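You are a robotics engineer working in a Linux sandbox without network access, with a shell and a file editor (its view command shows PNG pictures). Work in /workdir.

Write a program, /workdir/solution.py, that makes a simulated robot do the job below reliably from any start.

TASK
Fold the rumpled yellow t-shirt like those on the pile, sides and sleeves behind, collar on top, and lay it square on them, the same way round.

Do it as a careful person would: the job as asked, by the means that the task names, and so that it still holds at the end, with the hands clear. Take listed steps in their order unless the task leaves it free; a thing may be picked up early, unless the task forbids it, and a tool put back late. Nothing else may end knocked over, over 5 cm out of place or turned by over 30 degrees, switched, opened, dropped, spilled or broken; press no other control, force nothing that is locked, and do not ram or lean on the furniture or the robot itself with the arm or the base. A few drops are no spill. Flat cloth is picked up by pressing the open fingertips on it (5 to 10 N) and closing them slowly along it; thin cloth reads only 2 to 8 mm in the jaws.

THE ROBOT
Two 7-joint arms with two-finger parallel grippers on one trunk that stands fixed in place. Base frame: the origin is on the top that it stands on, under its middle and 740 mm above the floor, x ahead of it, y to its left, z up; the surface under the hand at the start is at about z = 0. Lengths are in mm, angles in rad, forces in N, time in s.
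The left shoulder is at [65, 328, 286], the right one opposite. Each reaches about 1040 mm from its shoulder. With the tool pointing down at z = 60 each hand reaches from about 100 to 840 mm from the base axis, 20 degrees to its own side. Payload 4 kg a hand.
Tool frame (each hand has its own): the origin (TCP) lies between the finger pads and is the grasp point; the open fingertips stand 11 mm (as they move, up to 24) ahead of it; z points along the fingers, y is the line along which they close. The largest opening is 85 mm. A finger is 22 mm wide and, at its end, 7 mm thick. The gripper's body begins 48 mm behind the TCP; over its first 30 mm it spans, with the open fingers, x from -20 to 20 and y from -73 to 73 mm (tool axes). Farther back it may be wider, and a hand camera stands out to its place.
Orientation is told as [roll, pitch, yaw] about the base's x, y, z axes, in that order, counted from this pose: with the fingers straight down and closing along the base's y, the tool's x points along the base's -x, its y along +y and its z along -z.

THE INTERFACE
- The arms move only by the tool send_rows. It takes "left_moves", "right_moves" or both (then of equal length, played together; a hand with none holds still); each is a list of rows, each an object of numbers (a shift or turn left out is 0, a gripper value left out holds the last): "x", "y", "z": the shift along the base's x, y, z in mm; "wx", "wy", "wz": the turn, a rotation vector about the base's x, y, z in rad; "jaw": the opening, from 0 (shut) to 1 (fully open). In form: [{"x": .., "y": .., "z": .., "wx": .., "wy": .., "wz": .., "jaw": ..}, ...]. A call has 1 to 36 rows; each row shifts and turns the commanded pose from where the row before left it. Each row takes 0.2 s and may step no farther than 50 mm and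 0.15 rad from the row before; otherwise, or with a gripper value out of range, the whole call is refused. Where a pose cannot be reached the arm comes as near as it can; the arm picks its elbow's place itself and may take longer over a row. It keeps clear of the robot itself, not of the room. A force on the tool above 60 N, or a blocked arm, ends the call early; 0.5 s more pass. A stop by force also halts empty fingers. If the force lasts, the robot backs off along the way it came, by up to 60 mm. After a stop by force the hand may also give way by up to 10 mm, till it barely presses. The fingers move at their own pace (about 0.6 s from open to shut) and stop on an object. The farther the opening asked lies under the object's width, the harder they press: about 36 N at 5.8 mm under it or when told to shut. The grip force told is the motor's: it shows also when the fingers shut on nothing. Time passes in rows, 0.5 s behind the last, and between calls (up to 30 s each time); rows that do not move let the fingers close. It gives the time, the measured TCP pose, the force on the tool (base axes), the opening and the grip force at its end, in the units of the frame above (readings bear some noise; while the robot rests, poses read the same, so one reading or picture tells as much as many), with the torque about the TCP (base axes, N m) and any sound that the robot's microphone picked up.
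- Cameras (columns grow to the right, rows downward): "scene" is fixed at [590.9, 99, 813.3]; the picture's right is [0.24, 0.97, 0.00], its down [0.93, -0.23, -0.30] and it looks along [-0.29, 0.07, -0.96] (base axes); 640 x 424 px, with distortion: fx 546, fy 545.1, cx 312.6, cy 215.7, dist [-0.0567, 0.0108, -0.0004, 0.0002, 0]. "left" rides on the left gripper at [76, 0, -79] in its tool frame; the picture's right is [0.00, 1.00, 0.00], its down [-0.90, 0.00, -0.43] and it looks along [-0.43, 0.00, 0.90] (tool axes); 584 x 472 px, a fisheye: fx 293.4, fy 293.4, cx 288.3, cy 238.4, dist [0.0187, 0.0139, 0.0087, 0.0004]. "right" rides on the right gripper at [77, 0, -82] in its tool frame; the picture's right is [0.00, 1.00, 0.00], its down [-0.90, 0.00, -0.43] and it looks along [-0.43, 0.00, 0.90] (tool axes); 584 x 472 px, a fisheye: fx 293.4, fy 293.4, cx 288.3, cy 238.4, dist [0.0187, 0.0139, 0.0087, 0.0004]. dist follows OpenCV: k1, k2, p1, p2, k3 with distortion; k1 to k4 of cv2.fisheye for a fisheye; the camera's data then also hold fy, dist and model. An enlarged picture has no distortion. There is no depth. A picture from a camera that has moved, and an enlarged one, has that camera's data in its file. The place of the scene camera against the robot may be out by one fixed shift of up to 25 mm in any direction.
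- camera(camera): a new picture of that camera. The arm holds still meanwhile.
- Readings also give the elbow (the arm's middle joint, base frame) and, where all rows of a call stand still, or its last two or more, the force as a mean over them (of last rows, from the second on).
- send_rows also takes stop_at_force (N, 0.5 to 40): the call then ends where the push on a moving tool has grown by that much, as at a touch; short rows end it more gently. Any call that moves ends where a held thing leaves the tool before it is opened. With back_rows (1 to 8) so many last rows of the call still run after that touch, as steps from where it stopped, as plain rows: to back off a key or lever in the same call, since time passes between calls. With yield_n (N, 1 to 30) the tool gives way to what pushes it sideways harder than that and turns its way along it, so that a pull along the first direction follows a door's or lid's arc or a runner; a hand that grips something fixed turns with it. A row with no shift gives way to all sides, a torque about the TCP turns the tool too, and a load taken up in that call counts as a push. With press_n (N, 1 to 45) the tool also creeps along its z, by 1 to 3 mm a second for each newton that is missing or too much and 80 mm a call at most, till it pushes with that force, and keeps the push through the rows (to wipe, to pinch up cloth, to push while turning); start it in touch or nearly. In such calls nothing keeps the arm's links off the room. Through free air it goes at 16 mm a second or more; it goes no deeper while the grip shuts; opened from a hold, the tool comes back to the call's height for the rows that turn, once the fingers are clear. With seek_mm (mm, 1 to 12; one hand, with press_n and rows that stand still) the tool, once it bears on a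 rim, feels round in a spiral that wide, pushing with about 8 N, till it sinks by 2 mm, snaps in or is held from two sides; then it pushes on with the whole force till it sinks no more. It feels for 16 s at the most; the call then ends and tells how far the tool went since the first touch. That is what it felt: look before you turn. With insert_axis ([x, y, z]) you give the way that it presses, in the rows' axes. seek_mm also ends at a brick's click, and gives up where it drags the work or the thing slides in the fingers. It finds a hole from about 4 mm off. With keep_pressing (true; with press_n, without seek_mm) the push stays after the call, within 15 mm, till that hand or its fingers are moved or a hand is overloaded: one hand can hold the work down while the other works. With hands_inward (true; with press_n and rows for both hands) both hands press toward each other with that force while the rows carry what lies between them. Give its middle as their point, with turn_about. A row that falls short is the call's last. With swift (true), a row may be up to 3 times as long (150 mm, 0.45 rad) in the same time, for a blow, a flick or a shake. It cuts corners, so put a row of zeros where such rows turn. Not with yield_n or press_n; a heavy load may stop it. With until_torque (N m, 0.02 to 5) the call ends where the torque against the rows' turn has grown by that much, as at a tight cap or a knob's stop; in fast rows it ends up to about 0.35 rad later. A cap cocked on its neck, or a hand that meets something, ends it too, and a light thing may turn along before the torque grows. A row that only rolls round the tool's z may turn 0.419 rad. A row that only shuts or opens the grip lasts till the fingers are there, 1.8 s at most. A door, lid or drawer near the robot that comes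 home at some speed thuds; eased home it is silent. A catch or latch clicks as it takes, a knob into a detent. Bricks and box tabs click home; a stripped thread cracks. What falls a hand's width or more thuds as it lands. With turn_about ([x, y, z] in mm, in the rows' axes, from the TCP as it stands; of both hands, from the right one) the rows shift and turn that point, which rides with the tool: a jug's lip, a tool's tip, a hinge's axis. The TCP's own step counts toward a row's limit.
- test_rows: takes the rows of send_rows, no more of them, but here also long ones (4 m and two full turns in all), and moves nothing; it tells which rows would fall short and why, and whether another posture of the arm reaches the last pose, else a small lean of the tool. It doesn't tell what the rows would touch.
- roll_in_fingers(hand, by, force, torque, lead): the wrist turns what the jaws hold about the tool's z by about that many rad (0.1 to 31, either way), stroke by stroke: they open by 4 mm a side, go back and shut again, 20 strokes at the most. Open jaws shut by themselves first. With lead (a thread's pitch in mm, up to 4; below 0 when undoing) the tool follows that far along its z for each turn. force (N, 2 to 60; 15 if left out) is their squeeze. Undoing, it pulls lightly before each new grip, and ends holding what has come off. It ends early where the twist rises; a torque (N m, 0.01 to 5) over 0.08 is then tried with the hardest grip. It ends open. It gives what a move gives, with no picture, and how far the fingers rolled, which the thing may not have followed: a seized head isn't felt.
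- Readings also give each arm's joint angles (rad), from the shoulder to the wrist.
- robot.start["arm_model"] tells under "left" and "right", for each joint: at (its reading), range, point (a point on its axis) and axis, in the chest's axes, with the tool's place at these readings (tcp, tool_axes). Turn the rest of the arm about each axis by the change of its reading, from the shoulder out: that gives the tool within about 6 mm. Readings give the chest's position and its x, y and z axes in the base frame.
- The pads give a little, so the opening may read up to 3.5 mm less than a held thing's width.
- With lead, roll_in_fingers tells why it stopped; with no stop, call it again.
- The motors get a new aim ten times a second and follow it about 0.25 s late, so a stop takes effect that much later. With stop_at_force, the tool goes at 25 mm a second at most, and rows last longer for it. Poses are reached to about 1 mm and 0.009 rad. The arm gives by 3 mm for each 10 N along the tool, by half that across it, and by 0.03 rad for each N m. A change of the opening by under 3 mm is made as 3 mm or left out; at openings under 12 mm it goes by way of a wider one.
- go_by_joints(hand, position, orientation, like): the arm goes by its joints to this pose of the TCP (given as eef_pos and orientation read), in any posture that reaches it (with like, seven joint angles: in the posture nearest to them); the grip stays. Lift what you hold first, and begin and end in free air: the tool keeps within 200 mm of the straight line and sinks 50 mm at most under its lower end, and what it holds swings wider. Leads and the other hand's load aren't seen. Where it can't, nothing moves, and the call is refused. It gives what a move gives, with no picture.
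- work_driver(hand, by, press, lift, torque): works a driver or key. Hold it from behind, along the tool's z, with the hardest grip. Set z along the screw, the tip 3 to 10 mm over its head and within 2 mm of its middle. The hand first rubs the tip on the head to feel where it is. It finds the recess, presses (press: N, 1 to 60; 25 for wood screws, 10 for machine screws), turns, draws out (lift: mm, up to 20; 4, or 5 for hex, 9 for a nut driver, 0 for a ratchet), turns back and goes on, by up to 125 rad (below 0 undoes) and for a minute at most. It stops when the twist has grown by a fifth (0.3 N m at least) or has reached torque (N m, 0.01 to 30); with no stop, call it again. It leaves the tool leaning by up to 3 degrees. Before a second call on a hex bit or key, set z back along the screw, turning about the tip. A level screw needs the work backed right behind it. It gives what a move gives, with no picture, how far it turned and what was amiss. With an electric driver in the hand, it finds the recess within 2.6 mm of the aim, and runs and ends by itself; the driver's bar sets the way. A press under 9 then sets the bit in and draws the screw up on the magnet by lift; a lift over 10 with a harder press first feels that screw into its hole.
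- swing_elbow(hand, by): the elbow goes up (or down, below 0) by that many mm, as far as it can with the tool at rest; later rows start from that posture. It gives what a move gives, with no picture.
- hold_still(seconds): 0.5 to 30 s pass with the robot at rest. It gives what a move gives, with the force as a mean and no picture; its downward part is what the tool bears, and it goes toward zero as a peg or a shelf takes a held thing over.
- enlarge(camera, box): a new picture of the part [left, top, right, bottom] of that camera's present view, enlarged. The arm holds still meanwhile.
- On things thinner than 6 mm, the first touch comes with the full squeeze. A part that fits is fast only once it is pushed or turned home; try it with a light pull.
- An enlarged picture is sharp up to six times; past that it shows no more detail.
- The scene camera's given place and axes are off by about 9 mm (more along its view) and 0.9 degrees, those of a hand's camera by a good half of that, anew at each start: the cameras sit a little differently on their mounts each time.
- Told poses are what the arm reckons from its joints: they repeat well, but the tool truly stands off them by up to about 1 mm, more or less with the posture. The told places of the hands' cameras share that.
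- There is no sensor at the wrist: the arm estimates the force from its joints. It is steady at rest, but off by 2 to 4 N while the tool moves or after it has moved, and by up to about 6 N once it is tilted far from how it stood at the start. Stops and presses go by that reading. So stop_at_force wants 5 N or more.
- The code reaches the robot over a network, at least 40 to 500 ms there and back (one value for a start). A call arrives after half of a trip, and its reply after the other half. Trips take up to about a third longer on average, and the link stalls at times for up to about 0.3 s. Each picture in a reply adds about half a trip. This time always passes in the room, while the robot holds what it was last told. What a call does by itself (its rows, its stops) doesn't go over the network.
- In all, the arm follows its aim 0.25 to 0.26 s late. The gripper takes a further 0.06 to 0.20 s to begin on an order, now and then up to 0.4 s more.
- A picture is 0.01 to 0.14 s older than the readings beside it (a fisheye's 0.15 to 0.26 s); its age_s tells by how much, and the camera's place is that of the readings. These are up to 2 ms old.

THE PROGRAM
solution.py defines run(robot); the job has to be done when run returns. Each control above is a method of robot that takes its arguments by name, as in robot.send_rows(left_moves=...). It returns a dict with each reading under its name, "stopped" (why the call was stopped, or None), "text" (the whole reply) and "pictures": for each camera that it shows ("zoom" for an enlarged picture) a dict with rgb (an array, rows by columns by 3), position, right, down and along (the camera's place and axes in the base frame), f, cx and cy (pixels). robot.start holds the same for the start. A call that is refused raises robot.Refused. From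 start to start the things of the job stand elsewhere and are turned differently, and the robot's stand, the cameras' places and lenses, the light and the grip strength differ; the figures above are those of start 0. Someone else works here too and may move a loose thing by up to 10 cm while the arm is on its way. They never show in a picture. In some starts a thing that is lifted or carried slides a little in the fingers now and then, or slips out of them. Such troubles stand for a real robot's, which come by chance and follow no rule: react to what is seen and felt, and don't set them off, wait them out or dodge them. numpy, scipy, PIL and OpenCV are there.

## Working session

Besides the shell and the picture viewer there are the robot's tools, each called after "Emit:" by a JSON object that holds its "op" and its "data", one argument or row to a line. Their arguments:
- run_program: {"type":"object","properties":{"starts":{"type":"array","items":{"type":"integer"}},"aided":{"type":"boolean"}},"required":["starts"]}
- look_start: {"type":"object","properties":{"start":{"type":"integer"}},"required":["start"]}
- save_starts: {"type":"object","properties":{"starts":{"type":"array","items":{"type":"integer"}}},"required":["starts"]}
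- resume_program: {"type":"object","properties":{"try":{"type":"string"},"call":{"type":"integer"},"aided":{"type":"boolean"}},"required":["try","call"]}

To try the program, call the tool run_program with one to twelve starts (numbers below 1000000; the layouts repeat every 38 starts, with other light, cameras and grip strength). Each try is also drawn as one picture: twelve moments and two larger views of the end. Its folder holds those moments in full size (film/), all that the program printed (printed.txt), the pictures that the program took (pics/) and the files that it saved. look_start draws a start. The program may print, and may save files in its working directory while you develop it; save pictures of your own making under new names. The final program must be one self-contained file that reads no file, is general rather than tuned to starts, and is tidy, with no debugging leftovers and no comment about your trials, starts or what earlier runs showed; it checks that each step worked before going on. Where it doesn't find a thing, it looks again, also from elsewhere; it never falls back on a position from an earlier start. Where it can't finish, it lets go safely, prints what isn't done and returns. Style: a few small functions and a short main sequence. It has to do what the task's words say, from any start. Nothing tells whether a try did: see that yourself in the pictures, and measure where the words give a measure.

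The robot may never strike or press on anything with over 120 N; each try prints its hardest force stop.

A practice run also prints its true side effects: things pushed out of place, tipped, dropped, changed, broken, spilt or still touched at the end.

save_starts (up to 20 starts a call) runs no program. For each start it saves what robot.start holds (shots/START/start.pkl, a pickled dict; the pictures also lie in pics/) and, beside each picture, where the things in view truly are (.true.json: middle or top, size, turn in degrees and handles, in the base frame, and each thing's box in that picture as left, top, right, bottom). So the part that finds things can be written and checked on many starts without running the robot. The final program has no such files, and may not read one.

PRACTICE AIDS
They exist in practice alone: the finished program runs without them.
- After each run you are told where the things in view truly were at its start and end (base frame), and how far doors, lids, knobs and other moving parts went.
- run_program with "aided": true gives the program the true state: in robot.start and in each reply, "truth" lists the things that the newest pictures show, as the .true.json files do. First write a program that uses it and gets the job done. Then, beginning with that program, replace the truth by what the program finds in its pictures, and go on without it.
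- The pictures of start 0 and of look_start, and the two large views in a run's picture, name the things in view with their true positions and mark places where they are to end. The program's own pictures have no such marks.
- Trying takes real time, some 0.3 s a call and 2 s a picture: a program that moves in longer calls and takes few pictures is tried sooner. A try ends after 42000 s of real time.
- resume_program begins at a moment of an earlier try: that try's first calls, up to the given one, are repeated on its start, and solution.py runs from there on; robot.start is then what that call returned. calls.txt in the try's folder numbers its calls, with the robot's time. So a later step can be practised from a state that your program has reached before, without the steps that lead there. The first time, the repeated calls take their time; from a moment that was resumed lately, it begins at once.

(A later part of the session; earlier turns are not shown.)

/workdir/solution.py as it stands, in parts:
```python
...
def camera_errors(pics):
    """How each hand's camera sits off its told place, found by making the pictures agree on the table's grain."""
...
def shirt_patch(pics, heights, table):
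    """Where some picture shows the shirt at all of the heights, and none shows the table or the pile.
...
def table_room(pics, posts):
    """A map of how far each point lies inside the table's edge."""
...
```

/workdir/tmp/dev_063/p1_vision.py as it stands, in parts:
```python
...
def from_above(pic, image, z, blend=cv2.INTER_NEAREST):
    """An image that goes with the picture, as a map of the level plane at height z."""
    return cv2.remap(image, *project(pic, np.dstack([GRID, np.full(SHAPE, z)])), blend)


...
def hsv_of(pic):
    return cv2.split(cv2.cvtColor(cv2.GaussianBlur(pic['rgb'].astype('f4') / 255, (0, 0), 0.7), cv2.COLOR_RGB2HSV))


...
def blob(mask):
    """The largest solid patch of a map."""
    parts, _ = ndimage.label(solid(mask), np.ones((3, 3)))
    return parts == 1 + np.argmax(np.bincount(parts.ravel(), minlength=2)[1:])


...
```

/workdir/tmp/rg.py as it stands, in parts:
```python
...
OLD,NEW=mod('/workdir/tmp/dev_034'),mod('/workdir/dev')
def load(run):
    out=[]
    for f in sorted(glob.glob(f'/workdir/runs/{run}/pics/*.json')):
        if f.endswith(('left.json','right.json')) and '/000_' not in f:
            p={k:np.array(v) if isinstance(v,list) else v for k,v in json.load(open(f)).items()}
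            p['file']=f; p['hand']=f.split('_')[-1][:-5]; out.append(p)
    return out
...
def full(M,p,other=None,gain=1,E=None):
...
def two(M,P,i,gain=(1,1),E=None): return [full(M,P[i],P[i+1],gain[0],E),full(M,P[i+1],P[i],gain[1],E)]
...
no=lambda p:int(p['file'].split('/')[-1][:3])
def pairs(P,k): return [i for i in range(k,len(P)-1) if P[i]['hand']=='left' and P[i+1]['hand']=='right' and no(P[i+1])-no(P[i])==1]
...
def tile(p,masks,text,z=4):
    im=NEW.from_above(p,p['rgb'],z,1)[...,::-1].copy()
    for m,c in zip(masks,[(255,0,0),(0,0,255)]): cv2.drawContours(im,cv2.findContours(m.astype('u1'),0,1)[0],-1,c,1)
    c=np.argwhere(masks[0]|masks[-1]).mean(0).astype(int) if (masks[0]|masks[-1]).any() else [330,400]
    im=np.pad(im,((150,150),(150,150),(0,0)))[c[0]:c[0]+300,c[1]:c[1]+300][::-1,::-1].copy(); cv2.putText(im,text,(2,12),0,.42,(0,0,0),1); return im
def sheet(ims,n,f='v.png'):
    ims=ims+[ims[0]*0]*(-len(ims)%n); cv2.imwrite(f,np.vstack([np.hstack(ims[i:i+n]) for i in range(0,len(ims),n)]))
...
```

```bash
cd /workdir; grep -n "^def \|^class " solution.py | sed -n 45,100p; a=$(grep -n "^def lay_out\|^def shake\|^def open_out\|^def pinch" solution.py | head -1 | cut -d: -f1); sed -n '880,1092p' solution.py
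```

```text
504:def look(arms, spot):
521:def label_maps(pics, heights):
525:def shirt_patch(pics, heights, table):
534:def pile_patch(pics, z, table):
539:def find(arms, thing, spot, z):
553:def look_turned(arms, hand, spot):
562:def table_room(pics, posts):
572:class Pile:
605:class Shirt:
677:class Bench:
777:def pinch(bench, paths, outs, jaw=0.55, steady=False, thickness=1.0):
796:def check_hold(arms, hands):
801:def follow(arms, paths, step=46):
812:def let_go(arms, hands, stroke=None):
820:def put_down(bench):
832:def shift_cloth(bench, track, stroke=None, steady=False):
840:def frame_between(grips):
850:def far_corners(bench, shirt, third=False):
867:def sleeves(bench, shirt):
878:def hold_up(arms, span, **options):
885:def lift_taut(bench, grips, outs):
903:def open_out(bench, shirt, grips, outs, again=False, turn_over=None):
920:def take_off(bench, shirt):
937:def lay_out(bench, shirt):
951:def shoulders(bench, shirt):
958:def square_hem(bench, shirt, give):
964:def flatten(bench, shirt):
974:def spread(bench, shirt):
1000:def edge_grip(bench, shirt, side, line, upper, slope):
1012:def fold(bench, shirt, grips, ends, outs, land, stroke, pull=0.0):
1025:def fold_side(bench, shirt, side, levels=BODY):
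1046:def centre(bench, shirt):
1055:def fold_sides(bench, shirt):
1065:def fold_half(bench, shirt):
1082:def tidy(bench, shirt):
1093:def packet_paths(bench, track):
1115:def lay_packet(bench, paths):
1132:def stack(bench, shirt):
1148:def sticking_out(bench, shirt):
1155:def peeping_out(bench, shirt):
1167:def collar_middle(bench, shirt):
1182:def inspect(bench, shirt):
1205:def persist(step, bench, shirt):
1215:def fold_and_stack(bench, shirt):
1229:def survey(arms):
1244:def run(robot):
    reached = arms.move({h: pose([450, arm.side * span / 2], 376, np.pi) for h, arm in arms.arm.items()}, **options)
    check_hold(arms, HANDS)
    return reached


def lift_taut(bench, grips, outs):
    """Lift the shirt by two grips and draw it taut between them; tells which hand took the first grip."""
    arms = bench.arms
    wide = grips.mean(0) + unit(grips - grips.mean(0)) * max(length(grips[1] - grips[0]) / 2, 130)
    paths = easiest(arms, pose([grips, grips, wide], [[PINCH_HEIGHT], [106], [106]], heading(outs) + np.pi / 2))
    pinch(bench, paths, outs, steady=True)
    follow(arms, {h: path[:2] for h, path in paths.items()})
    arms.move({h: path[2] for h, path in paths.items()}, stop_at_force=10)
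    check_hold(arms, HANDS)
    if arms.span() < 200:
        raise Trouble('the hands hold too little of the shirt between them')
    hold_up(arms, arms.span())
    if hold_up(arms, max(arms.span(), 340), stop_at_force=6):
        hold_up(arms, 500, step=2.3, stop_at_force=6)
    hold_up(arms, arms.span() - 22)
    return next(iter(paths))


def open_out(bench, shirt, grips, outs, again=False, turn_over=None):
    """Lift the shirt by two grips and lay it down, toward or away from the robot, so that the hem lies free.
    When it is done again, the held ends too are kept on the table, where the hands can get at them."""
    arms, first = bench.arms, lift_taut(bench, grips, outs)

    def laying(way, place):
        track = bench.open_track(np.array([450, 0, np.pi * (1 - way)]), arms.span(), place)
        paths, cost = ways(arms, track)[way]
        return paths, cost + bench.regrip_cost(place) + again * excess(50 - bench.room(track[..., -1, :, :2]), 12).sum(-1)
    choices = range(1 + again) if turn_over is None else [int((first == 'right') != turn_over)]
    plans = [(way, bench.best_place(bench.hem_room, lambda place: laying(way, place)[1])) for way in choices]
    way, place = min(plans, key=lambda plan: laying(*plan)[1] + bench.hem_room(plan[1]))
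    follow(arms, laying(way, place)[0])
    let_go(arms, HANDS)
    shirt.see(ahead(place, 0.35 * bench.long)[:2])


def take_off(bench, shirt):
    """Lift the shirt off the pile by its shoulders, so that it falls open, and lay it on the table."""
    pile = bench.pile
    start = np.r_[pile.middle + pile.up * 0.3 * pile.long, heading(pile.up)]
    run = 0.5 * bench.long

    def tracks(place):
        lay = shirt_lay(0.92 * bench.long, run, 0, 40)
        return [carrying(OUTWARD * 68, ONWARD, ahead(start, 0, turn), ahead(place, run), lay) for turn in (0, np.pi)]
    place = bench.best_place(bench.hem_room, lambda place: np.minimum(*(awkward(bench.arms, t) for t in tracks(place))))
    best = min(tracks(place), key=lambda track: awkward(bench.arms, track))
    if awkward(bench.arms, best[1:]) > TOO_AWKWARD:
        raise OutOfReach('it lies there too far off to be taken back')
    shift_cloth(bench, best)
    shirt.see(place[:2])


def lay_out(bench, shirt):
    """Take the hem's corners and lay the shirt at the site; tells whether the hands can do that from here."""
    bench.check_pile(shirt)
    arms, rim = bench.arms, shirt.rim
    tips = rim[[np.argmax(np.where(rim[:, 0] < 100, side * rim[:, 1] - rim[:, 0], -np.inf)) for side in SIDES]]
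    grips = shirt.point(tips - NIP * unit(OUTWARD - ONWARD))
    track = bench.hem_track(frame_between(grips), bench.site, length(grips[1] - grips[0]) + 4)
    if awkward(arms, track) > awkward(arms, bench.hem_track(bench.site, bench.site)) + 25:
        return False
    shift_cloth(bench, track)
    shirt.see(ahead(bench.site, 0.45 * bench.long)[:2])
    return True


def shoulders(bench, shirt):
    """How far from the hem the shoulders lie; it is reckoned where they hang over the table's edge."""
    if bench.room(shirt.point([[shirt.ends(y)[1], y] for y in (-55, 55)])).max() < 12:
        return 1.03 * bench.long
    return shirt.rim[:, 0].max()


def square_hem(bench, shirt, give):
    """Whether an end of the shirt lies square and, to within that share, as wide as the hem should be."""
    fill = shirt.find_hem(2 * bench.half, bench.room)
    return fill > 0.88 and abs(np.ptp(shirt.edges(90)) / (2 * bench.half) - 1) < give


def flatten(bench, shirt):
    """Lay the shirt out by its hem, if that lies free; tells whether it then lies flat at the site."""
    for _ in range(2):
        if not (square_hem(bench, shirt, 0.12) and lay_out(bench, shirt)):
            break
        if square_hem(bench, shirt, 0.06) and shoulders(bench, shirt) > 0.95 * bench.long:
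            return True
    return False


def spread(bench, shirt):
    """Get the shirt to lie flat and face down at the site, changing the grips where the same ones don't help."""
    for attempt in range(LIFTS):
        try:
            if bench.pile.distance(shirt.middle) < -30:
                take_off(bench, shirt)
            elif flatten(bench, shirt):
                if not shirt.shows_print():
                    return
                open_out(bench, shirt, *sleeves(bench, shirt), turn_over=True)
            elif shirt.find_hem(2 * bench.half, bench.room) > 0.86 and attempt % 4 < 3:
                open_out(bench, shirt, *sleeves(bench, shirt), again=True, turn_over=False)
            else:
                open_out(bench, shirt, *far_corners(bench, shirt, attempt > 0 and attempt % 2 == 0), again=attempt > 0)
        except Trouble:
            put_down(bench)
            shirt.see()
    raise Trouble('the shirt does not come to lie flat')


# ---------------------------------------------------------------- folding and stacking

BODY = np.arange(40.0, 221, 20)  # distances from the hem at which the shirt's sides are measured
MOST_TILT = 1.17                 # of fingers that stroke over cloth without dragging it


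def edge_grip(bench, shirt, side, line, upper, slope):
    """A grip on the upper or lower half, in the shirt's frame, where it lies beyond a line; and its outward direction."""
    along, beyond = shirt.rim[:, 0], side * shirt.rim[:, 1] - line
    free = bench.clear(shirt.outline) & (beyond > 11) & (along > 28)
    free &= along > 0.5 * bench.long if upper else along < 0.45 * bench.long
    if not free.any():
        return None
    best = np.argmax(np.where(free, beyond + slope * along * (beyond[free].max() > BITE), -np.inf))
    out = unit([0, side] + upper * bends(shirt.rim)[1][best])
    return shirt.rim[best] - min(BITE - 3, beyond[best] + 6) * out, out


def fold(bench, shirt, grips, ends, outs, land, stroke, pull=0.0):
    """Fold the cloth from grips over to ends, both in the shirt's frame, and stroke on over it by a length and a rise.
    With a pull, a higher arch first draws the shirt back by that much."""
    track = folding(grips, ends, outs, land)
    if pull:
        track[0, :, 0] += pull
        track[2, :, 0] -= 15
        track[2, :, 2] = length(ends - grips) / 2
        track, shirt.place = np.delete(track, 1, 0), ahead(shirt.place, -pull)
    onward = turned(unit((ends - grips).sum(0)), shirt.place[2])
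    shift_cloth(bench, placed(track, shirt.place), steady=True, stroke=np.r_[stroke[0] * onward, stroke[1]])


def fold_side(bench, shirt, side, levels=BODY):
    """Fold one side with its sleeve on to the back, and tuck in what still sticks out."""
    line, other = bench.pile.width / 2 + 2, int(side < 0)
    before = np.array([shirt.edges(level)[other] for level in levels])
    for _ in range(3):
        edge = np.clip(np.median([side * shirt.edges(level)[1 - other] for level in levels]), line, line + 8)
        found = [g for upper in (False, True) if (g := edge_grip(bench, shirt, side, edge, upper, 0.5 * upper - 0.2))]
        if not found:
            return
        grips, outs = np.array(found).swapaxes(0, 1)
        crease = line - np.interp(grips[:, 0] / bench.long, [0.1, 0.7], [3, -3])
        ends = np.column_stack([grips[:, 0], side * np.minimum(2 * crease - side * grips[:, 1], side * grips[:, 1] - 25)])
        land = np.where((grips[:, 0] < 0.45 * bench.long) & (levels is BODY), 10, 20)
        try:
            fold(bench, shirt, grips, ends, outs, land, (36, 16))
        except Trouble:
            let_go(bench.arms, HANDS)
        shirt.see()
        shirt.align(levels, [shirt.edges(level)[other] for level in levels] - before)


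def centre(bench, shirt):
    """Set the frame's x on the flat shirt's middle line, through the body and, where it shows, the neck."""
    shirt.align(BODY, [shirt.edges(level).mean() for level in BODY])
    rim = shirt.rim
    if shoulders(bench, shirt) == rim[:, 0].max():
        neck = rim[[np.argmax(np.where(abs(rim[:, 1] - 55 * side) < 40, rim[:, 0], 0)) for side in SIDES]].mean(0)
        shirt.align([*BODY, *[neck[0]] * 5], [*0 * BODY, *[neck[1]] * 5])


def fold_sides(bench, shirt):
    """Fold both sides in, so that the shirt is as wide as the pile."""
    centre(bench, shirt)
    for side in SIDES:
        fold_side(bench, shirt, side)
    too_wide = np.ptp([shirt.edges(level) for level in BODY], axis=1) - bench.pile.width
    if too_wide.max() > 35 or too_wide[-1] < -25:
        raise Trouble('the sides did not fold to the width of the pile')


def fold_half(bench, shirt):
    """Fold the hem up to the shoulders, so that the shirt is as long as the pile; what hangs off the table is pulled up."""
    levels = np.linspace(40, min(shirt.ends(0)[1] - 50, 340), 12)
    shirt.align(levels, np.clip([shirt.edges(level) for level in levels], -110, 110).mean(1))
    across = SIDES * (bench.pile.width / 2 - INSET)
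    grips = np.array([[shirt.ends(y)[0] + BITE, y] for y in across])
    top = shoulders(bench, shirt)
    crease = top - bench.pile.long
    pull = 0
    while pull < 200 and bench.room(shirt.point([[top - 12 - pull, y] for y in across])).min() <= 0:
        pull += 10
    ends = np.column_stack([[2 * crease - BITE - 28] * 2, across])
    fold(bench, shirt, grips, ends, -ONWARD, 26, (50, 10), pull)
    shirt.see(shirt.point([crease + bench.pile.long / 2, 0]), 10)
    shirt.place = ahead(shirt.place, shirt.ends(0)[0])


def tidy(bench, shirt):
    """Tuck in what sticks out at the packet's sides; a packet of even width may only have shifted."""
    edges = np.array([shirt.edges(level) for level in 0.75 * BODY])
    if np.ptp(edges, axis=1).max() < bench.pile.width + 22:
        shirt.align(0.75 * BODY, edges.mean(1))
    for side in SIDES:
        fold_side(bench, shirt, side, BODY / 2)
    if np.any(abs(np.ptp(shirt.rim, axis=0) - [bench.pile.long, bench.pile.width + 10]) > 35):
        raise Trouble('the shirt did not fold to the size of the pile')
```

View /workdir/tmp/v.png

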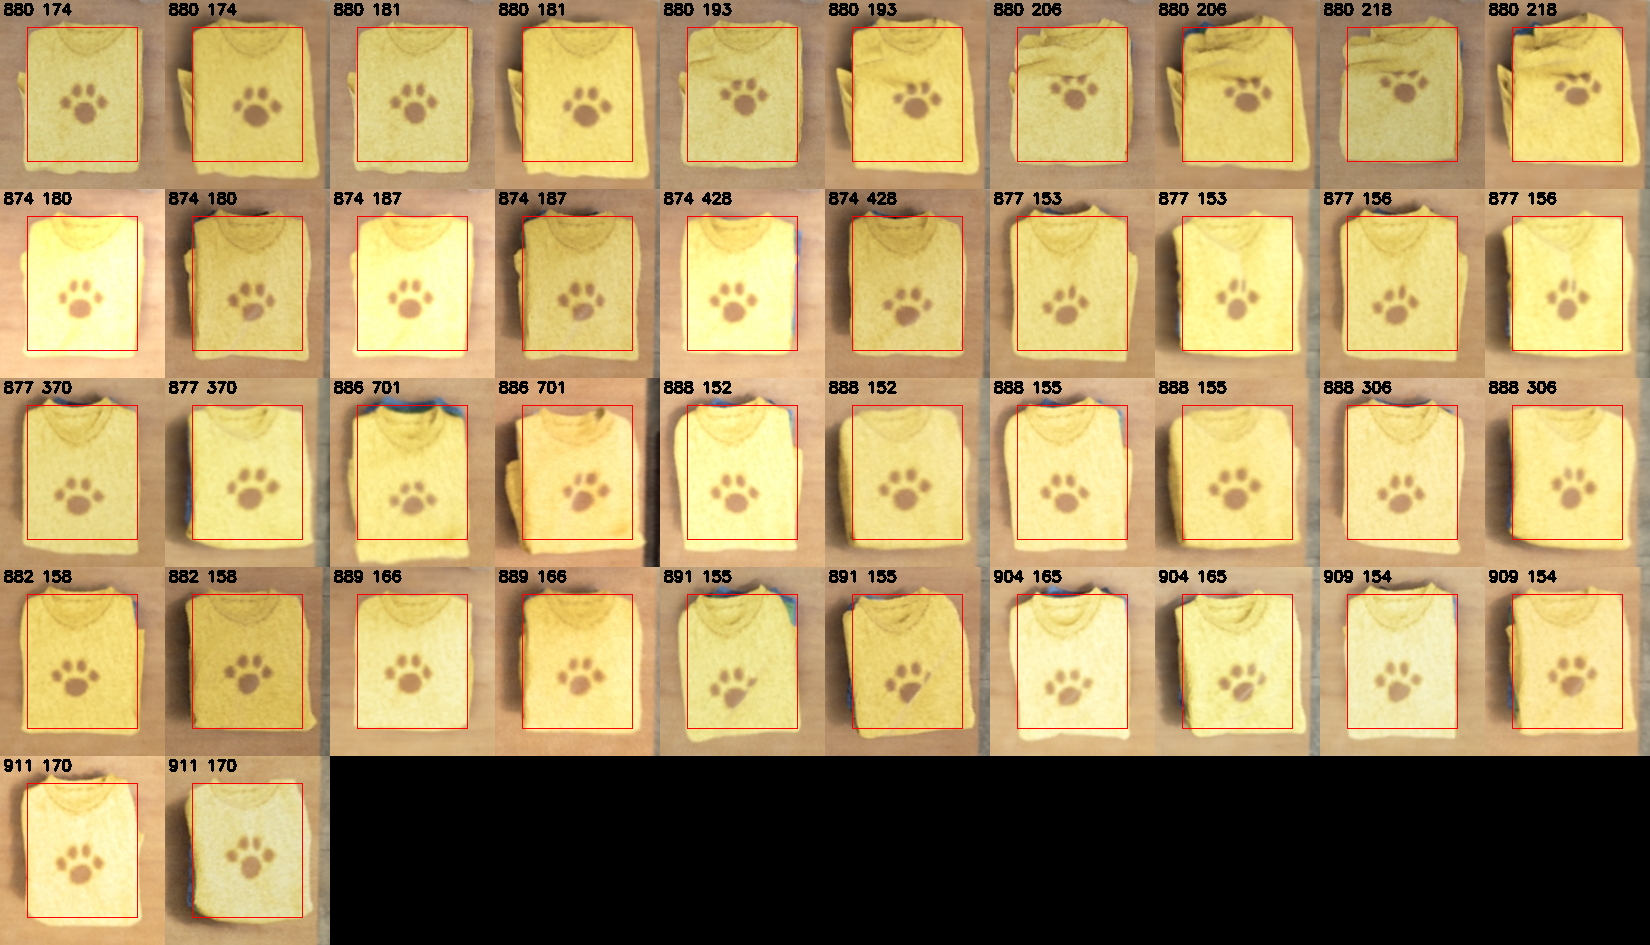

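View /workdir/tmp/w.png

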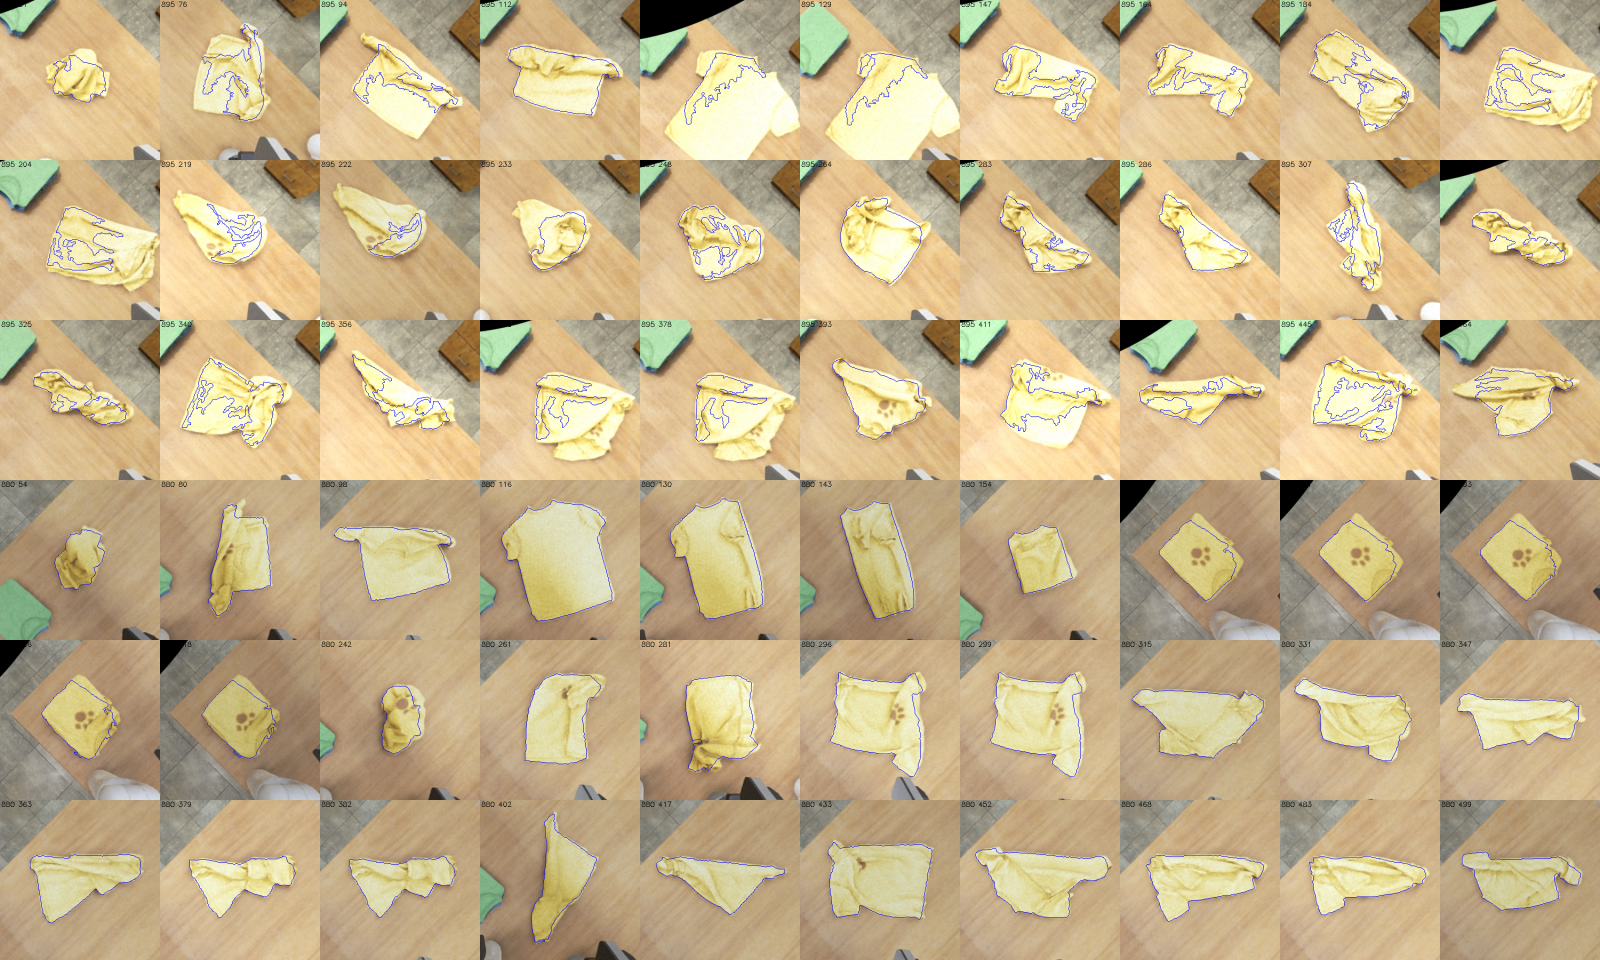

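```bash
cd /workdir; sed -n '770,880p' solution.py; for d in runs/063_start*; do echo $d $(stat -c %y $d/pics/000_scene.png | cut -c12-19) $(stat -c %y $d/film.png | cut -c12-19); done
```

```text
        """How awkward it is to take the shirt on to the site from a place, if its hem lands a little to either side."""
        places = [ahead(ahead(ahead(place, -20, np.pi / 2), side), 0, -np.pi / 2) for side in (-30, 30)]
        return sum(awkward(self.arms, self.hem_track(start, self.site)[..., :5, :, :]) for start in places) / 2


# ---------------------------------------------------------------- handling cloth

def pinch(bench, paths, outs, jaw=0.55, steady=False, thickness=1.0):
    """Press the open fingers on the cloth's edge and close them. When steady, the inner finger stays put."""
    arms = bench.arms

    def opened(share, lift=0):
        aims = {}
        for (hand, path), out in zip(paths.items(), outs):
            closing = left_of(toward(path[0, 3]))
            slide = steady * 42 * jaw * share * closing * np.sign(closing @ out)
            aims[hand] = path[0] + [*slide, lift + bench.floor(path[0, :2]), 0, 0, 0, jaw * share]
        return aims
    arms.straighten()
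    if not (arms.travel(opened(1, 100)) and arms.move(opened(1))):
        raise Missed('the hands did not get to the cloth')
    arms.move(*map(opened, [1] * 5 + list(np.linspace(1, 0, 12 if steady else 5)[1:])), press_n=7)
    if arms.now['stopped'] or not all(arms.holds(hand, thickness) for hand in paths):
        raise Missed('a pinch missed the cloth')


def check_hold(arms, hands):
    if not all(map(arms.holds, hands)):
        raise Trouble('the cloth slipped from the fingers')


def follow(arms, paths, step=46):
    """Take the held cloth along the paths, leaving out a station that an arm can't get to."""
    stations = [dict(zip(paths, aims)) for aims in zip(*paths.values())][1:]
    while stations and not arms.move(*stations, step=step) and not arms.now['stopped']:
        gaps = [sum(length(aim[:3] - arms.at(h)[:3]) for h, aim in station.items()) for station in stations]
        stations = stations[np.argmin(gaps) + 1:]
    check_hold(arms, paths)
    if arms.now['stopped']:
        raise Trouble(arms.now['stopped'])


def let_go(arms, hands, stroke=None):
    """Open the fingers a little, draw them out backward or by a stroke that smooths the cloth, and lift them."""
    back = {h: 40 * arms.turn(h).apply([0, 0, 1]) if stroke is None else stroke for h in hands if arms.jaw[h] < 1}
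    if back:
        arms.move(*({h: arms.at(h, share * back[h], jaw=0.33) for h in back} for share in (0, 1)))
        arms.move({h: arms.at(h, [0, 15 * arms.arm[h].side, 90]) for h in back})


def put_down(bench):
    """Let go after trouble. Cloth that hangs from a hand is first laid on the table, away from its edges."""
    arms = bench.arms
    for hand, other in (HANDS, HANDS[::-1]):
        if arms.holds(hand) and (arms.at(hand)[2] > 140 or bench.room(arms.at(hand)[:2]) < 0):
            let_go(arms, [other])
            start, end = (ahead(bench.site, share * bench.long)[:2] for share in (0.15, 0.5))
            arms.travel({hand: pose(start, 440, np.pi)})
            arms.move({hand: pose(end, 60, np.pi)})
    let_go(arms, HANDS)


def shift_cloth(bench, track, stroke=None, steady=False):
    """Pinch at the start of a track, follow it and let go."""
    paths = easiest(bench.arms, track)
    pinch(bench, paths, toward(track[0, :, 3] - np.pi / 2), steady=steady)
    follow(bench.arms, paths)
    let_go(bench.arms, paths, stroke)


def frame_between(grips):
    """The frame midway between two grips, with the second on its left."""
    return np.r_[grips.mean(0), heading(grips[1] - grips[0]) - np.pi / 2]


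# ---------------------------------------------------------------- spreading the shirt out

LIFTS = 12


def far_corners(bench, shirt, third=False):
    """Grips at the two corners of the outline that lie farthest apart, and their outward directions.
    With third, the corner farthest off the line between them takes the place of the one nearer to it."""
    rim = shirt.outline
    found = corners(rim)
    found = found[(bench.room(rim[found]) > 0) & (abs(bench.pile.distance(rim[found])) > 30)]
    if len(found) < 2:
        raise Trouble('the shirt shows no corners')
    gaps = length(rim[found, None] - rim[None, found])
    pair = found[list(np.unravel_index(np.argmax(gaps), gaps.shape))]
    if third:
        other = found[np.argmax(abs((rim[found] - rim[pair[0]]) @ left_of(rim[pair[1]] - rim[pair[0]])))]
        pair[np.argmin(length(rim[pair] - rim[other]))] = other
    outs = bends(rim)[1][pair]
    return rim[pair] - BITE * outs, outs


def sleeves(bench, shirt):
    """Grips at both sleeves and their outward directions; at far corners where a sleeve can't be got at."""
    rim = shirt.rim
    free = bench.clear(shirt.outline) & (rim[:, 0] > 110)
    tips = [np.argmax(np.where(free, side * rim[:, 1] + 0.2 * rim[:, 0], -np.inf)) for side in SIDES]
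    if np.ptp(rim[tips, 1]) < 1.7 * bench.half:
        return far_corners(bench, shirt)
    outs = unit(OUTWARD + bends(rim)[1][tips])
    return shirt.point(rim[tips] - BITE * outs), turned(outs, shirt.place[2])


def hold_up(arms, span, **options):
    """Hold the shirt up in front of the robot; tells whether the hands got that far apart."""
    reached = arms.move({h: pose([450, arm.side * span / 2], 376, np.pi) for h, arm in arms.arm.items()}, **options)
runs/063_start874 00:00:00 00:00:00
runs/063_start877 00:00:00 00:00:00
runs/063_start880 00:00:00 00:00:00
runs/063_start882 00:00:00 00:00:00
runs/063_start886 00:00:00 00:00:00
runs/063_start888 00:00:00 00:00:00
runs/063_start889 00:00:00 00:00:00
runs/063_start891 00:00:00 00:00:00
runs/063_start895 00:00:00 00:00:00
runs/063_start904 00:00:00 00:00:00
runs/063_start909 00:00:00 00:00:00
runs/063_start911 00:00:00 00:00:00
```

```bash
cd /workdir; sed -n '18,135p' solution.py | grep -v '^$'; sed -n '519,552p' solution.py; cd tmp; cat > g895.py <<'E'
from rg import *
M=NEW; ims=[]; D={}
for s,picks in ((895,None),(886,None)):
    P=load(f'063_start{s}'); k=next(i for i in range(len(P)) if P[i]['hand']==P[i+1]['hand']=='left')
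    E=M.camera_errors([full(M,p) for p in P[k:k+4]]+[p for i in range(k+4,k+12,2) for p in two(M,P,i)]); tab=M.table_room([p for i in range(k+4,k+12,2) for p in two(M,P,i,E=E)],POSTS)>0
    D[s]=(k,E,tab); n=0
    for i in pairs(P,k+12):
        if no(P[i])<70: continue
        pics=two(M,P,i,E=E); m=M.shirt_patch(pics,8,tab)
        for p in pics:
            ims.append(cv2.resize(tile(p,[m],f'{s} {no(p)}'),(170,170),interpolation=3))
            q=dict(p); pal=np.zeros((256,3),'u1'); pal[1:]=90; pal[M.YELLOW]=(255,220,0); pal[M.GLARE]=(255,255,255); pal[M.WOOD]=(150,90,40); q['rgb']=pal[p['labels']]
            ims.append(cv2.resize(tile(q,[m],''),(170,170),interpolation=3))
        n+=1
        if n==(4 if s==895 else 8): break
pickle.dump(D,open('g895.pkl','wb')); sheet(ims,8)
E
python3 g895.py
```

```text
def unit(v):
    return v / (np.linalg.norm(v, axis=-1, keepdims=True) + 1e-9)
def heading(v):
    return np.arctan2(v[..., 1], v[..., 0])
def toward(angle):
    return np.stack([np.cos(angle), np.sin(angle)], -1)
def left_of(v):
    return np.stack([-v[..., 1], v[..., 0]], -1)
def length(v):
    return np.linalg.norm(v, axis=-1)
def wrap(angle):
    return (angle + np.pi) % (2 * np.pi) - np.pi
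def turned(v, angle):
    return v * np.cos(angle)[..., None] + left_of(v) * np.sin(angle)[..., None]
def excess(amount, scale):
    """A cost that is 0 up to a limit and 1 where the limit is passed by scale."""
    return (np.maximum(amount, 0) / scale) ** 2
# ---------------------------------------------------------------- pictures
def project(pic, points):
    """Pixel places of points in the base frame; negative where a point can't be seen."""
    d = points - pic['position']
    x, y, z = d @ pic['right'], d @ pic['down'], d @ pic['along']
    off_axis = np.arctan2(np.hypot(x, y), z)
    scale = off_axis * np.polyval([*pic['dist'][::-1], 1], off_axis ** 2) / (np.hypot(x, y) + 1e-9)
    seen = off_axis < 1.3
    u, v = pic['f'] * x * scale + pic['cx'], pic['fy'] * y * scale + pic['cy']
    return np.where(seen, u, -99).astype('f4'), np.where(seen, v, -99).astype('f4')
def from_above(pic, image, z, blend=cv2.INTER_NEAREST):
    """An image that goes with the picture, as a map of the level plane at height z."""
    return cv2.remap(image, *project(pic, np.dstack([GRID, np.full(SHAPE, z)])), blend)
def corrected(pic, error):
    """The picture with its camera shifted (mm) and turned (mm at LEVER's end) along and about its own axes."""
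    axes = np.array([pic[name] for name in AXES])
    shift, turn = error.reshape(2, 3) @ axes
    axes = Rotation.from_rotvec(turn / LEVER).apply(axes)
    return {**pic, 'position': pic['position'] + shift, **dict(zip(AXES, axes))}
def drift(pic, spot):
    """How a spot on the table's map moves with the errors of both cameras."""
    axes, ray = np.array([pic[name] for name in AXES]), np.r_[spot, 0] - pic['position']
    moves = np.vstack([axes, np.cross(axes, ray) / LEVER])
    return np.kron([pic['hand'] == h for h in HANDS], (moves - ray * moves[:, 2:] / ray[2]).T[:2])
def grain(pic):
    """A map of the table's grain, and where it lies bare all round."""
    view = np.log(from_above(pic, pic['rgb'].mean(-1, 'f4'), 0, cv2.INTER_LINEAR) + 10)
    bare = ndimage.minimum_filter(from_above(pic, pic['labels'], 0) == WOOD, 65, mode='constant')
    return cv2.GaussianBlur(view, (0, 0), 0.8) - cv2.GaussianBlur(view, (0, 0), 6), bare
def camera_errors(pics):
    """How each hand's camera sits off its told place, found by making the pictures agree on the table's grain."""
    effects, gaps = [np.eye(12)], [np.zeros(12)]
    for (a, grain_a, bare_a), (b, grain_b, bare_b) in combinations([(pic, *grain(pic)) for pic in pics], 2):
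        for cell in 30.0 * np.argwhere((bare_a & bare_b)[::30, ::30]):
            match = cv2.matchTemplate(cv2.getRectSubPix(grain_a, (91, 91), cell[::-1]),
                                      cv2.getRectSubPix(grain_b, (51, 51), cell[::-1]), cv2.TM_CCOEFF_NORMED)
            if match.max() > 0.5:
                gaps.append(CELL * (np.array(np.unravel_index(match.argmax(), match.shape)) - 20))
                effects.append(drift(b, ORIGIN + CELL * cell) - drift(a, ORIGIN + CELL * cell))
    effects, gaps = np.vstack(effects), np.hstack(gaps)
    errors = least_squares(lambda errors: effects @ errors - gaps, np.zeros(12), loss='soft_l1').x
    return dict(zip(HANDS, errors.reshape(2, 6)))
def hsv_of(pic):
    return cv2.split(cv2.cvtColor(cv2.GaussianBlur(pic['rgb'].astype('f4') / 255, (0, 0), 0.7), cv2.COLOR_RGB2HSV))
def label(pic):
    """Sort the pixels by colour. Colours count from the table's, which takes out a colour cast."""
    hue, sat, val = hsv_of(pic)
    tint, level = hue + 25 * sat, sat + 0.6 * val
    woody = (hue > 15) & (tint < 52) & (sat > 0.2) & (sat < 0.56) & (level > 0.7)
    if woody.sum() < 500:
        return np.full(hue.shape, UNSEEN, 'u1')
    wood_hue, wood_sat, wood_val, wood_tint, wood_level = (np.median(a[woody]) for a in (hue, sat, val, tint, level))
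    labels = np.full(hue.shape, OTHER, 'u1')
    labels[(abs(tint - wood_tint) < 11) & (level > wood_level - 0.19) & (sat < wood_sat + 0.2)] = WOOD
    labels[(hue > 85) & (hue < 250) & (sat > np.interp(val, [0.6, 0.9], [0.2, 0.12])) & (val > 0.2)] = PILE
    vivid = sat > np.interp(val, [0.15, 0.6, 0.85, 0.96], [0.55, 0.33, 0.22, 0.08])
    pale = (val > 1.03 * wood_val) & (sat > 0.05) & (sat < 0.3)
    pale &= (hue > wood_hue + 12) & (hue < np.minimum(100, 125 - 200 * sat))
    yellow = (tint > wood_tint + 9.5) & (hue > wood_hue + 4) & (hue < 72) & vivid
    redness = sat * np.interp(hue, [0, 120, 180, 300], [1, -1, -1, 1])
    pale |= (val > 1.05 * wood_val) & (sat < 0.12) & (redness < np.median(redness[woody]) - 0.08)
    labels[yellow] = YELLOW
    labels[pale & ~yellow | (val > 0.97) & (sat < np.where(yellow, 0.4, 0.12))] = GLARE
    rows, columns = np.indices(hue.shape)
    down, aside = (rows - pic['cy']) / pic['f'], abs(columns - pic['cx']) / pic['f']
    gripper = down > np.where(abs(aside - 0.38) < 0.14, 0.17, 0.3)
    labels[gripper | (np.hypot(down, aside) > 1)] = UNSEEN
    return labels


def label_maps(pics, heights):
    return np.array([[from_above(pic, pic['labels'], z) for pic in pics] for z in np.atleast_1d(heights)])


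def shirt_patch(pics, heights, table):
    """Where some picture shows the shirt at all of the heights, and none shows the table or the pile.
    Glare on the table counts as the shirt where the pictures agree on it."""
    maps = label_maps(pics, heights)
    bright = np.array([[solid(np.isin(view, (GLARE, YELLOW))) for view in views] for views in maps])
    shown = (maps == YELLOW).all(0).any(0) | bright.all((0, 1)) & table
    return blob(shown & ~np.any((maps >= WOOD) & ~bright, (0, 1)))


def pile_patch(pics, z, table):
    maps = label_maps(pics, z)[0]
    return blob((maps == PILE).any(0) & (maps != WOOD).all(0) & table)


def find(arms, thing, spot, z):
    """Pictures from above the shirt or the pile and its patch; it is sought at the spot, then all over the table."""
    for spot in [spot, *SURVEY]:
        for _ in range(3):
            pics = look(arms, spot)
            mask = (shirt_patch if thing == 'shirt' else pile_patch)(pics, z, arms.table)
            if area(mask) < 4000:
                break
            if length(GRID[mask].mean(0) - spot) < 70:
                return pics, mask
            spot = GRID[mask].mean(0)
    raise Trouble(f'the {thing} is not to be seen')
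```

View /workdir/tmp/v.png

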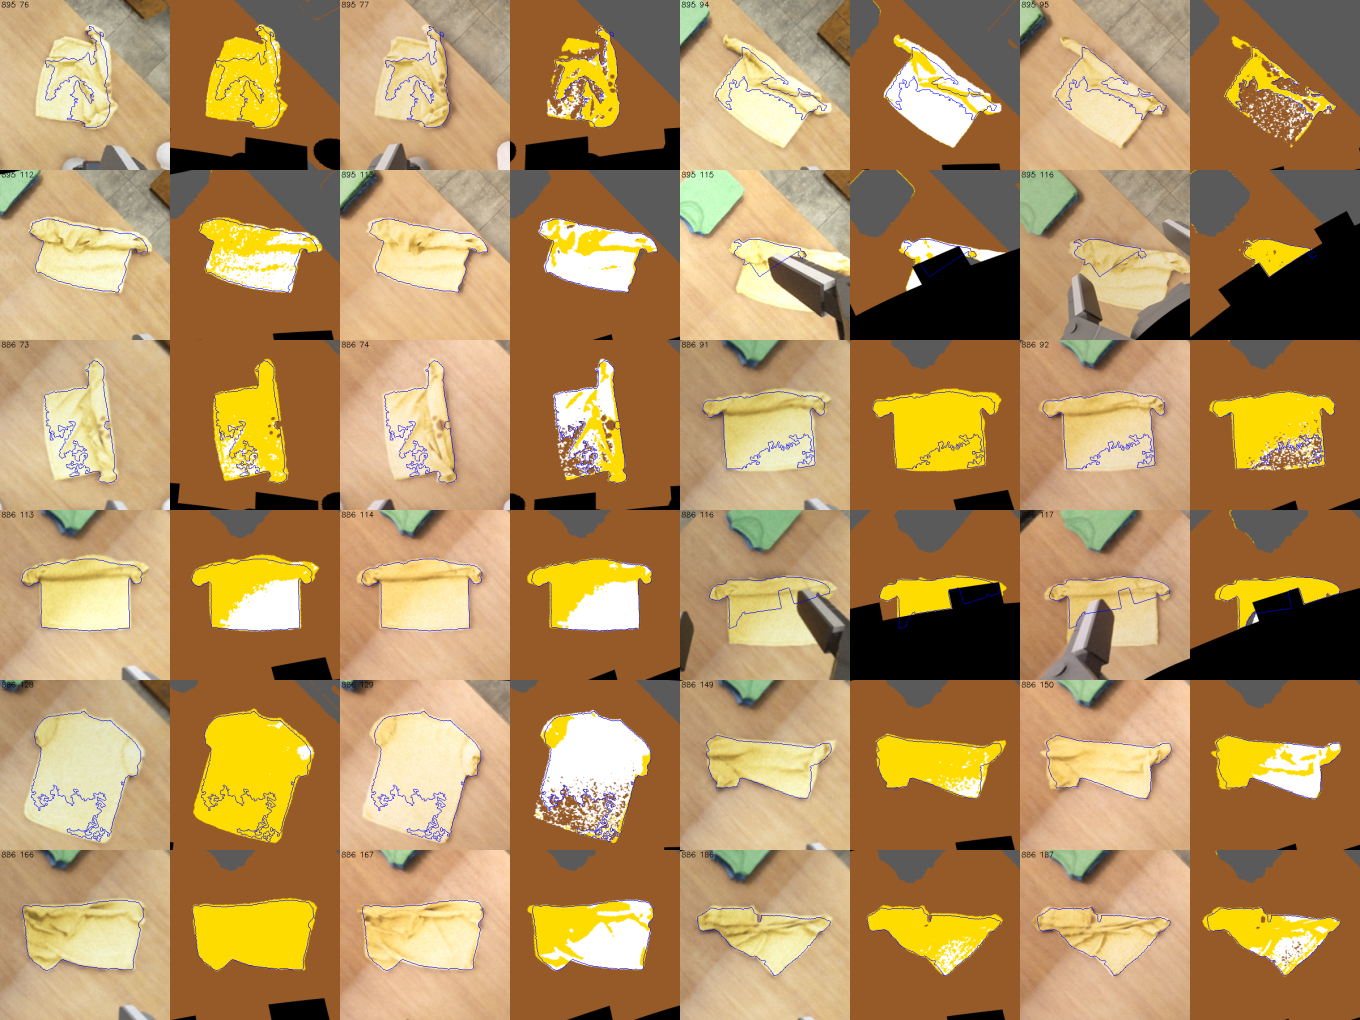

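```bash
cd /workdir/tmp; cat > g2.py <<'E'
from rg import *
from scipy import ndimage as nd
M=NEW; D=pickle.load(open('g895.pkl','rb')); ims=[]
for s,nos in ((895,(76,94,129,147,204)),(886,(73,91,128))):
    P=load(f'063_start{s}'); k,E,tab=D[s]
    for i in pairs(P,k+12):
        if no(P[i]) not in nos: continue
        L,R=two(M,P,i,E=E)
        hue,sat,val=M.hsv_of(R); tint,level=hue+25*sat,sat+.6*val; woody=(hue>15)&(tint<52)&(sat>.2)&(sat<.56)&(level>.7)
        wh,ws,wv,wt=(np.median(a[woody]) for a in (hue,sat,val,tint))
        H,S,V=(M.from_above(R,a,4) for a in (hue,sat,val)); l,r=(M.from_above(p,p['labels'],4) for p in (L,R))
        sh=M.blob(np.isin(l,(M.YELLOW,M.GLARE))&tab); bad=nd.binary_erosion(sh,iterations=7)&(r==M.WOOD); wood=~nd.binary_dilation(sh,iterations=9)&(l==M.WOOD)&(r==M.WOOD)&nd.binary_erosion(tab,iterations=8)
        q=lambda a,m,p=(2,50,98):np.percentile(a[m],p).round(2) if m.any() else None
        print(s,no(L),'wood',np.round([wh,ws,wv],2),'bad',bad.sum(),'dh',q(H-wh,bad),'s',q(S,bad),'v',q(V/wv,bad),'| pale wood dh',q(H-wh,wood&(V>1.03*wv),(50,98,99.9)),'s',q(S,wood&(V>1.03*wv)),'all',q(H-wh,wood,(99.9,)))
E
python3 g2.py; ls ../runs | grep -c .
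```

```text
895 76 wood [31.83  0.42  0.82] bad 4121 dh [-0.8  11.49 12.06] s [0.19 0.25 0.53] v [0.79 1.16 1.18] | pale wood dh [0.31 1.92 2.25] s [0.29 0.35 0.42] all [3.3]
895 94 wood [32.07  0.42  0.84] bad 8558 dh [-1.05 11.57 12.  ] s [0.19 0.26 0.42] v [0.95 1.16 1.17] | pale wood dh [0.76 2.09 2.62] s [0.31 0.38 0.42] all [8.84]
895 129 wood [32.38  0.42  0.84] bad 20577 dh [10.54 11.42 11.96] s [0.2  0.26 0.35] v [1.13 1.15 1.18] | pale wood dh [0.68 1.49 1.7 ] s [0.38 0.4  0.43] all [9.6]
895 147 wood [32.05  0.42  0.77] bad 4382 dh [ 8.91 11.47 12.1 ] s [0.19 0.27 0.41] v [1.07 1.16 1.17] | pale wood dh [0.74 2.07 8.61] s [0.31 0.37 0.42] all [7.49]
895 204 wood [32.1   0.42  0.85] bad 6887 dh [10.   11.47 12.06] s [0.2  0.29 0.35] v [1.13 1.16 1.18] | pale wood dh [0.85 2.11 2.53] s [0.31 0.39 0.42] all [7.76]
886 73 wood [28.6   0.39  0.82] bad 2802 dh [-1.46 10.88 11.97] s [0.13 0.2  0.5 ] v [0.88 1.2  1.21] | pale wood dh [-0.4   2.14  3.16] s [0.28 0.33 0.41] all [3.08]
886 91 wood [29.03  0.39  0.78] bad 2558 dh [ 1.02 11.41 11.98] s [0.19 0.23 0.33] v [1.02 1.21 1.23] | pale wood dh [0.1  2.39 3.15] s [0.31 0.35 0.44] all [3.03]
886 128 wood [28.95  0.39  0.83] bad 4780 dh [ 9.18 11.3  11.98] s [0.16 0.21 0.27] v [1.17 1.2  1.21] | pale wood dh [-0.43  2.08  3.13] s [0.28 0.33 0.41] all [2.82]
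338
```

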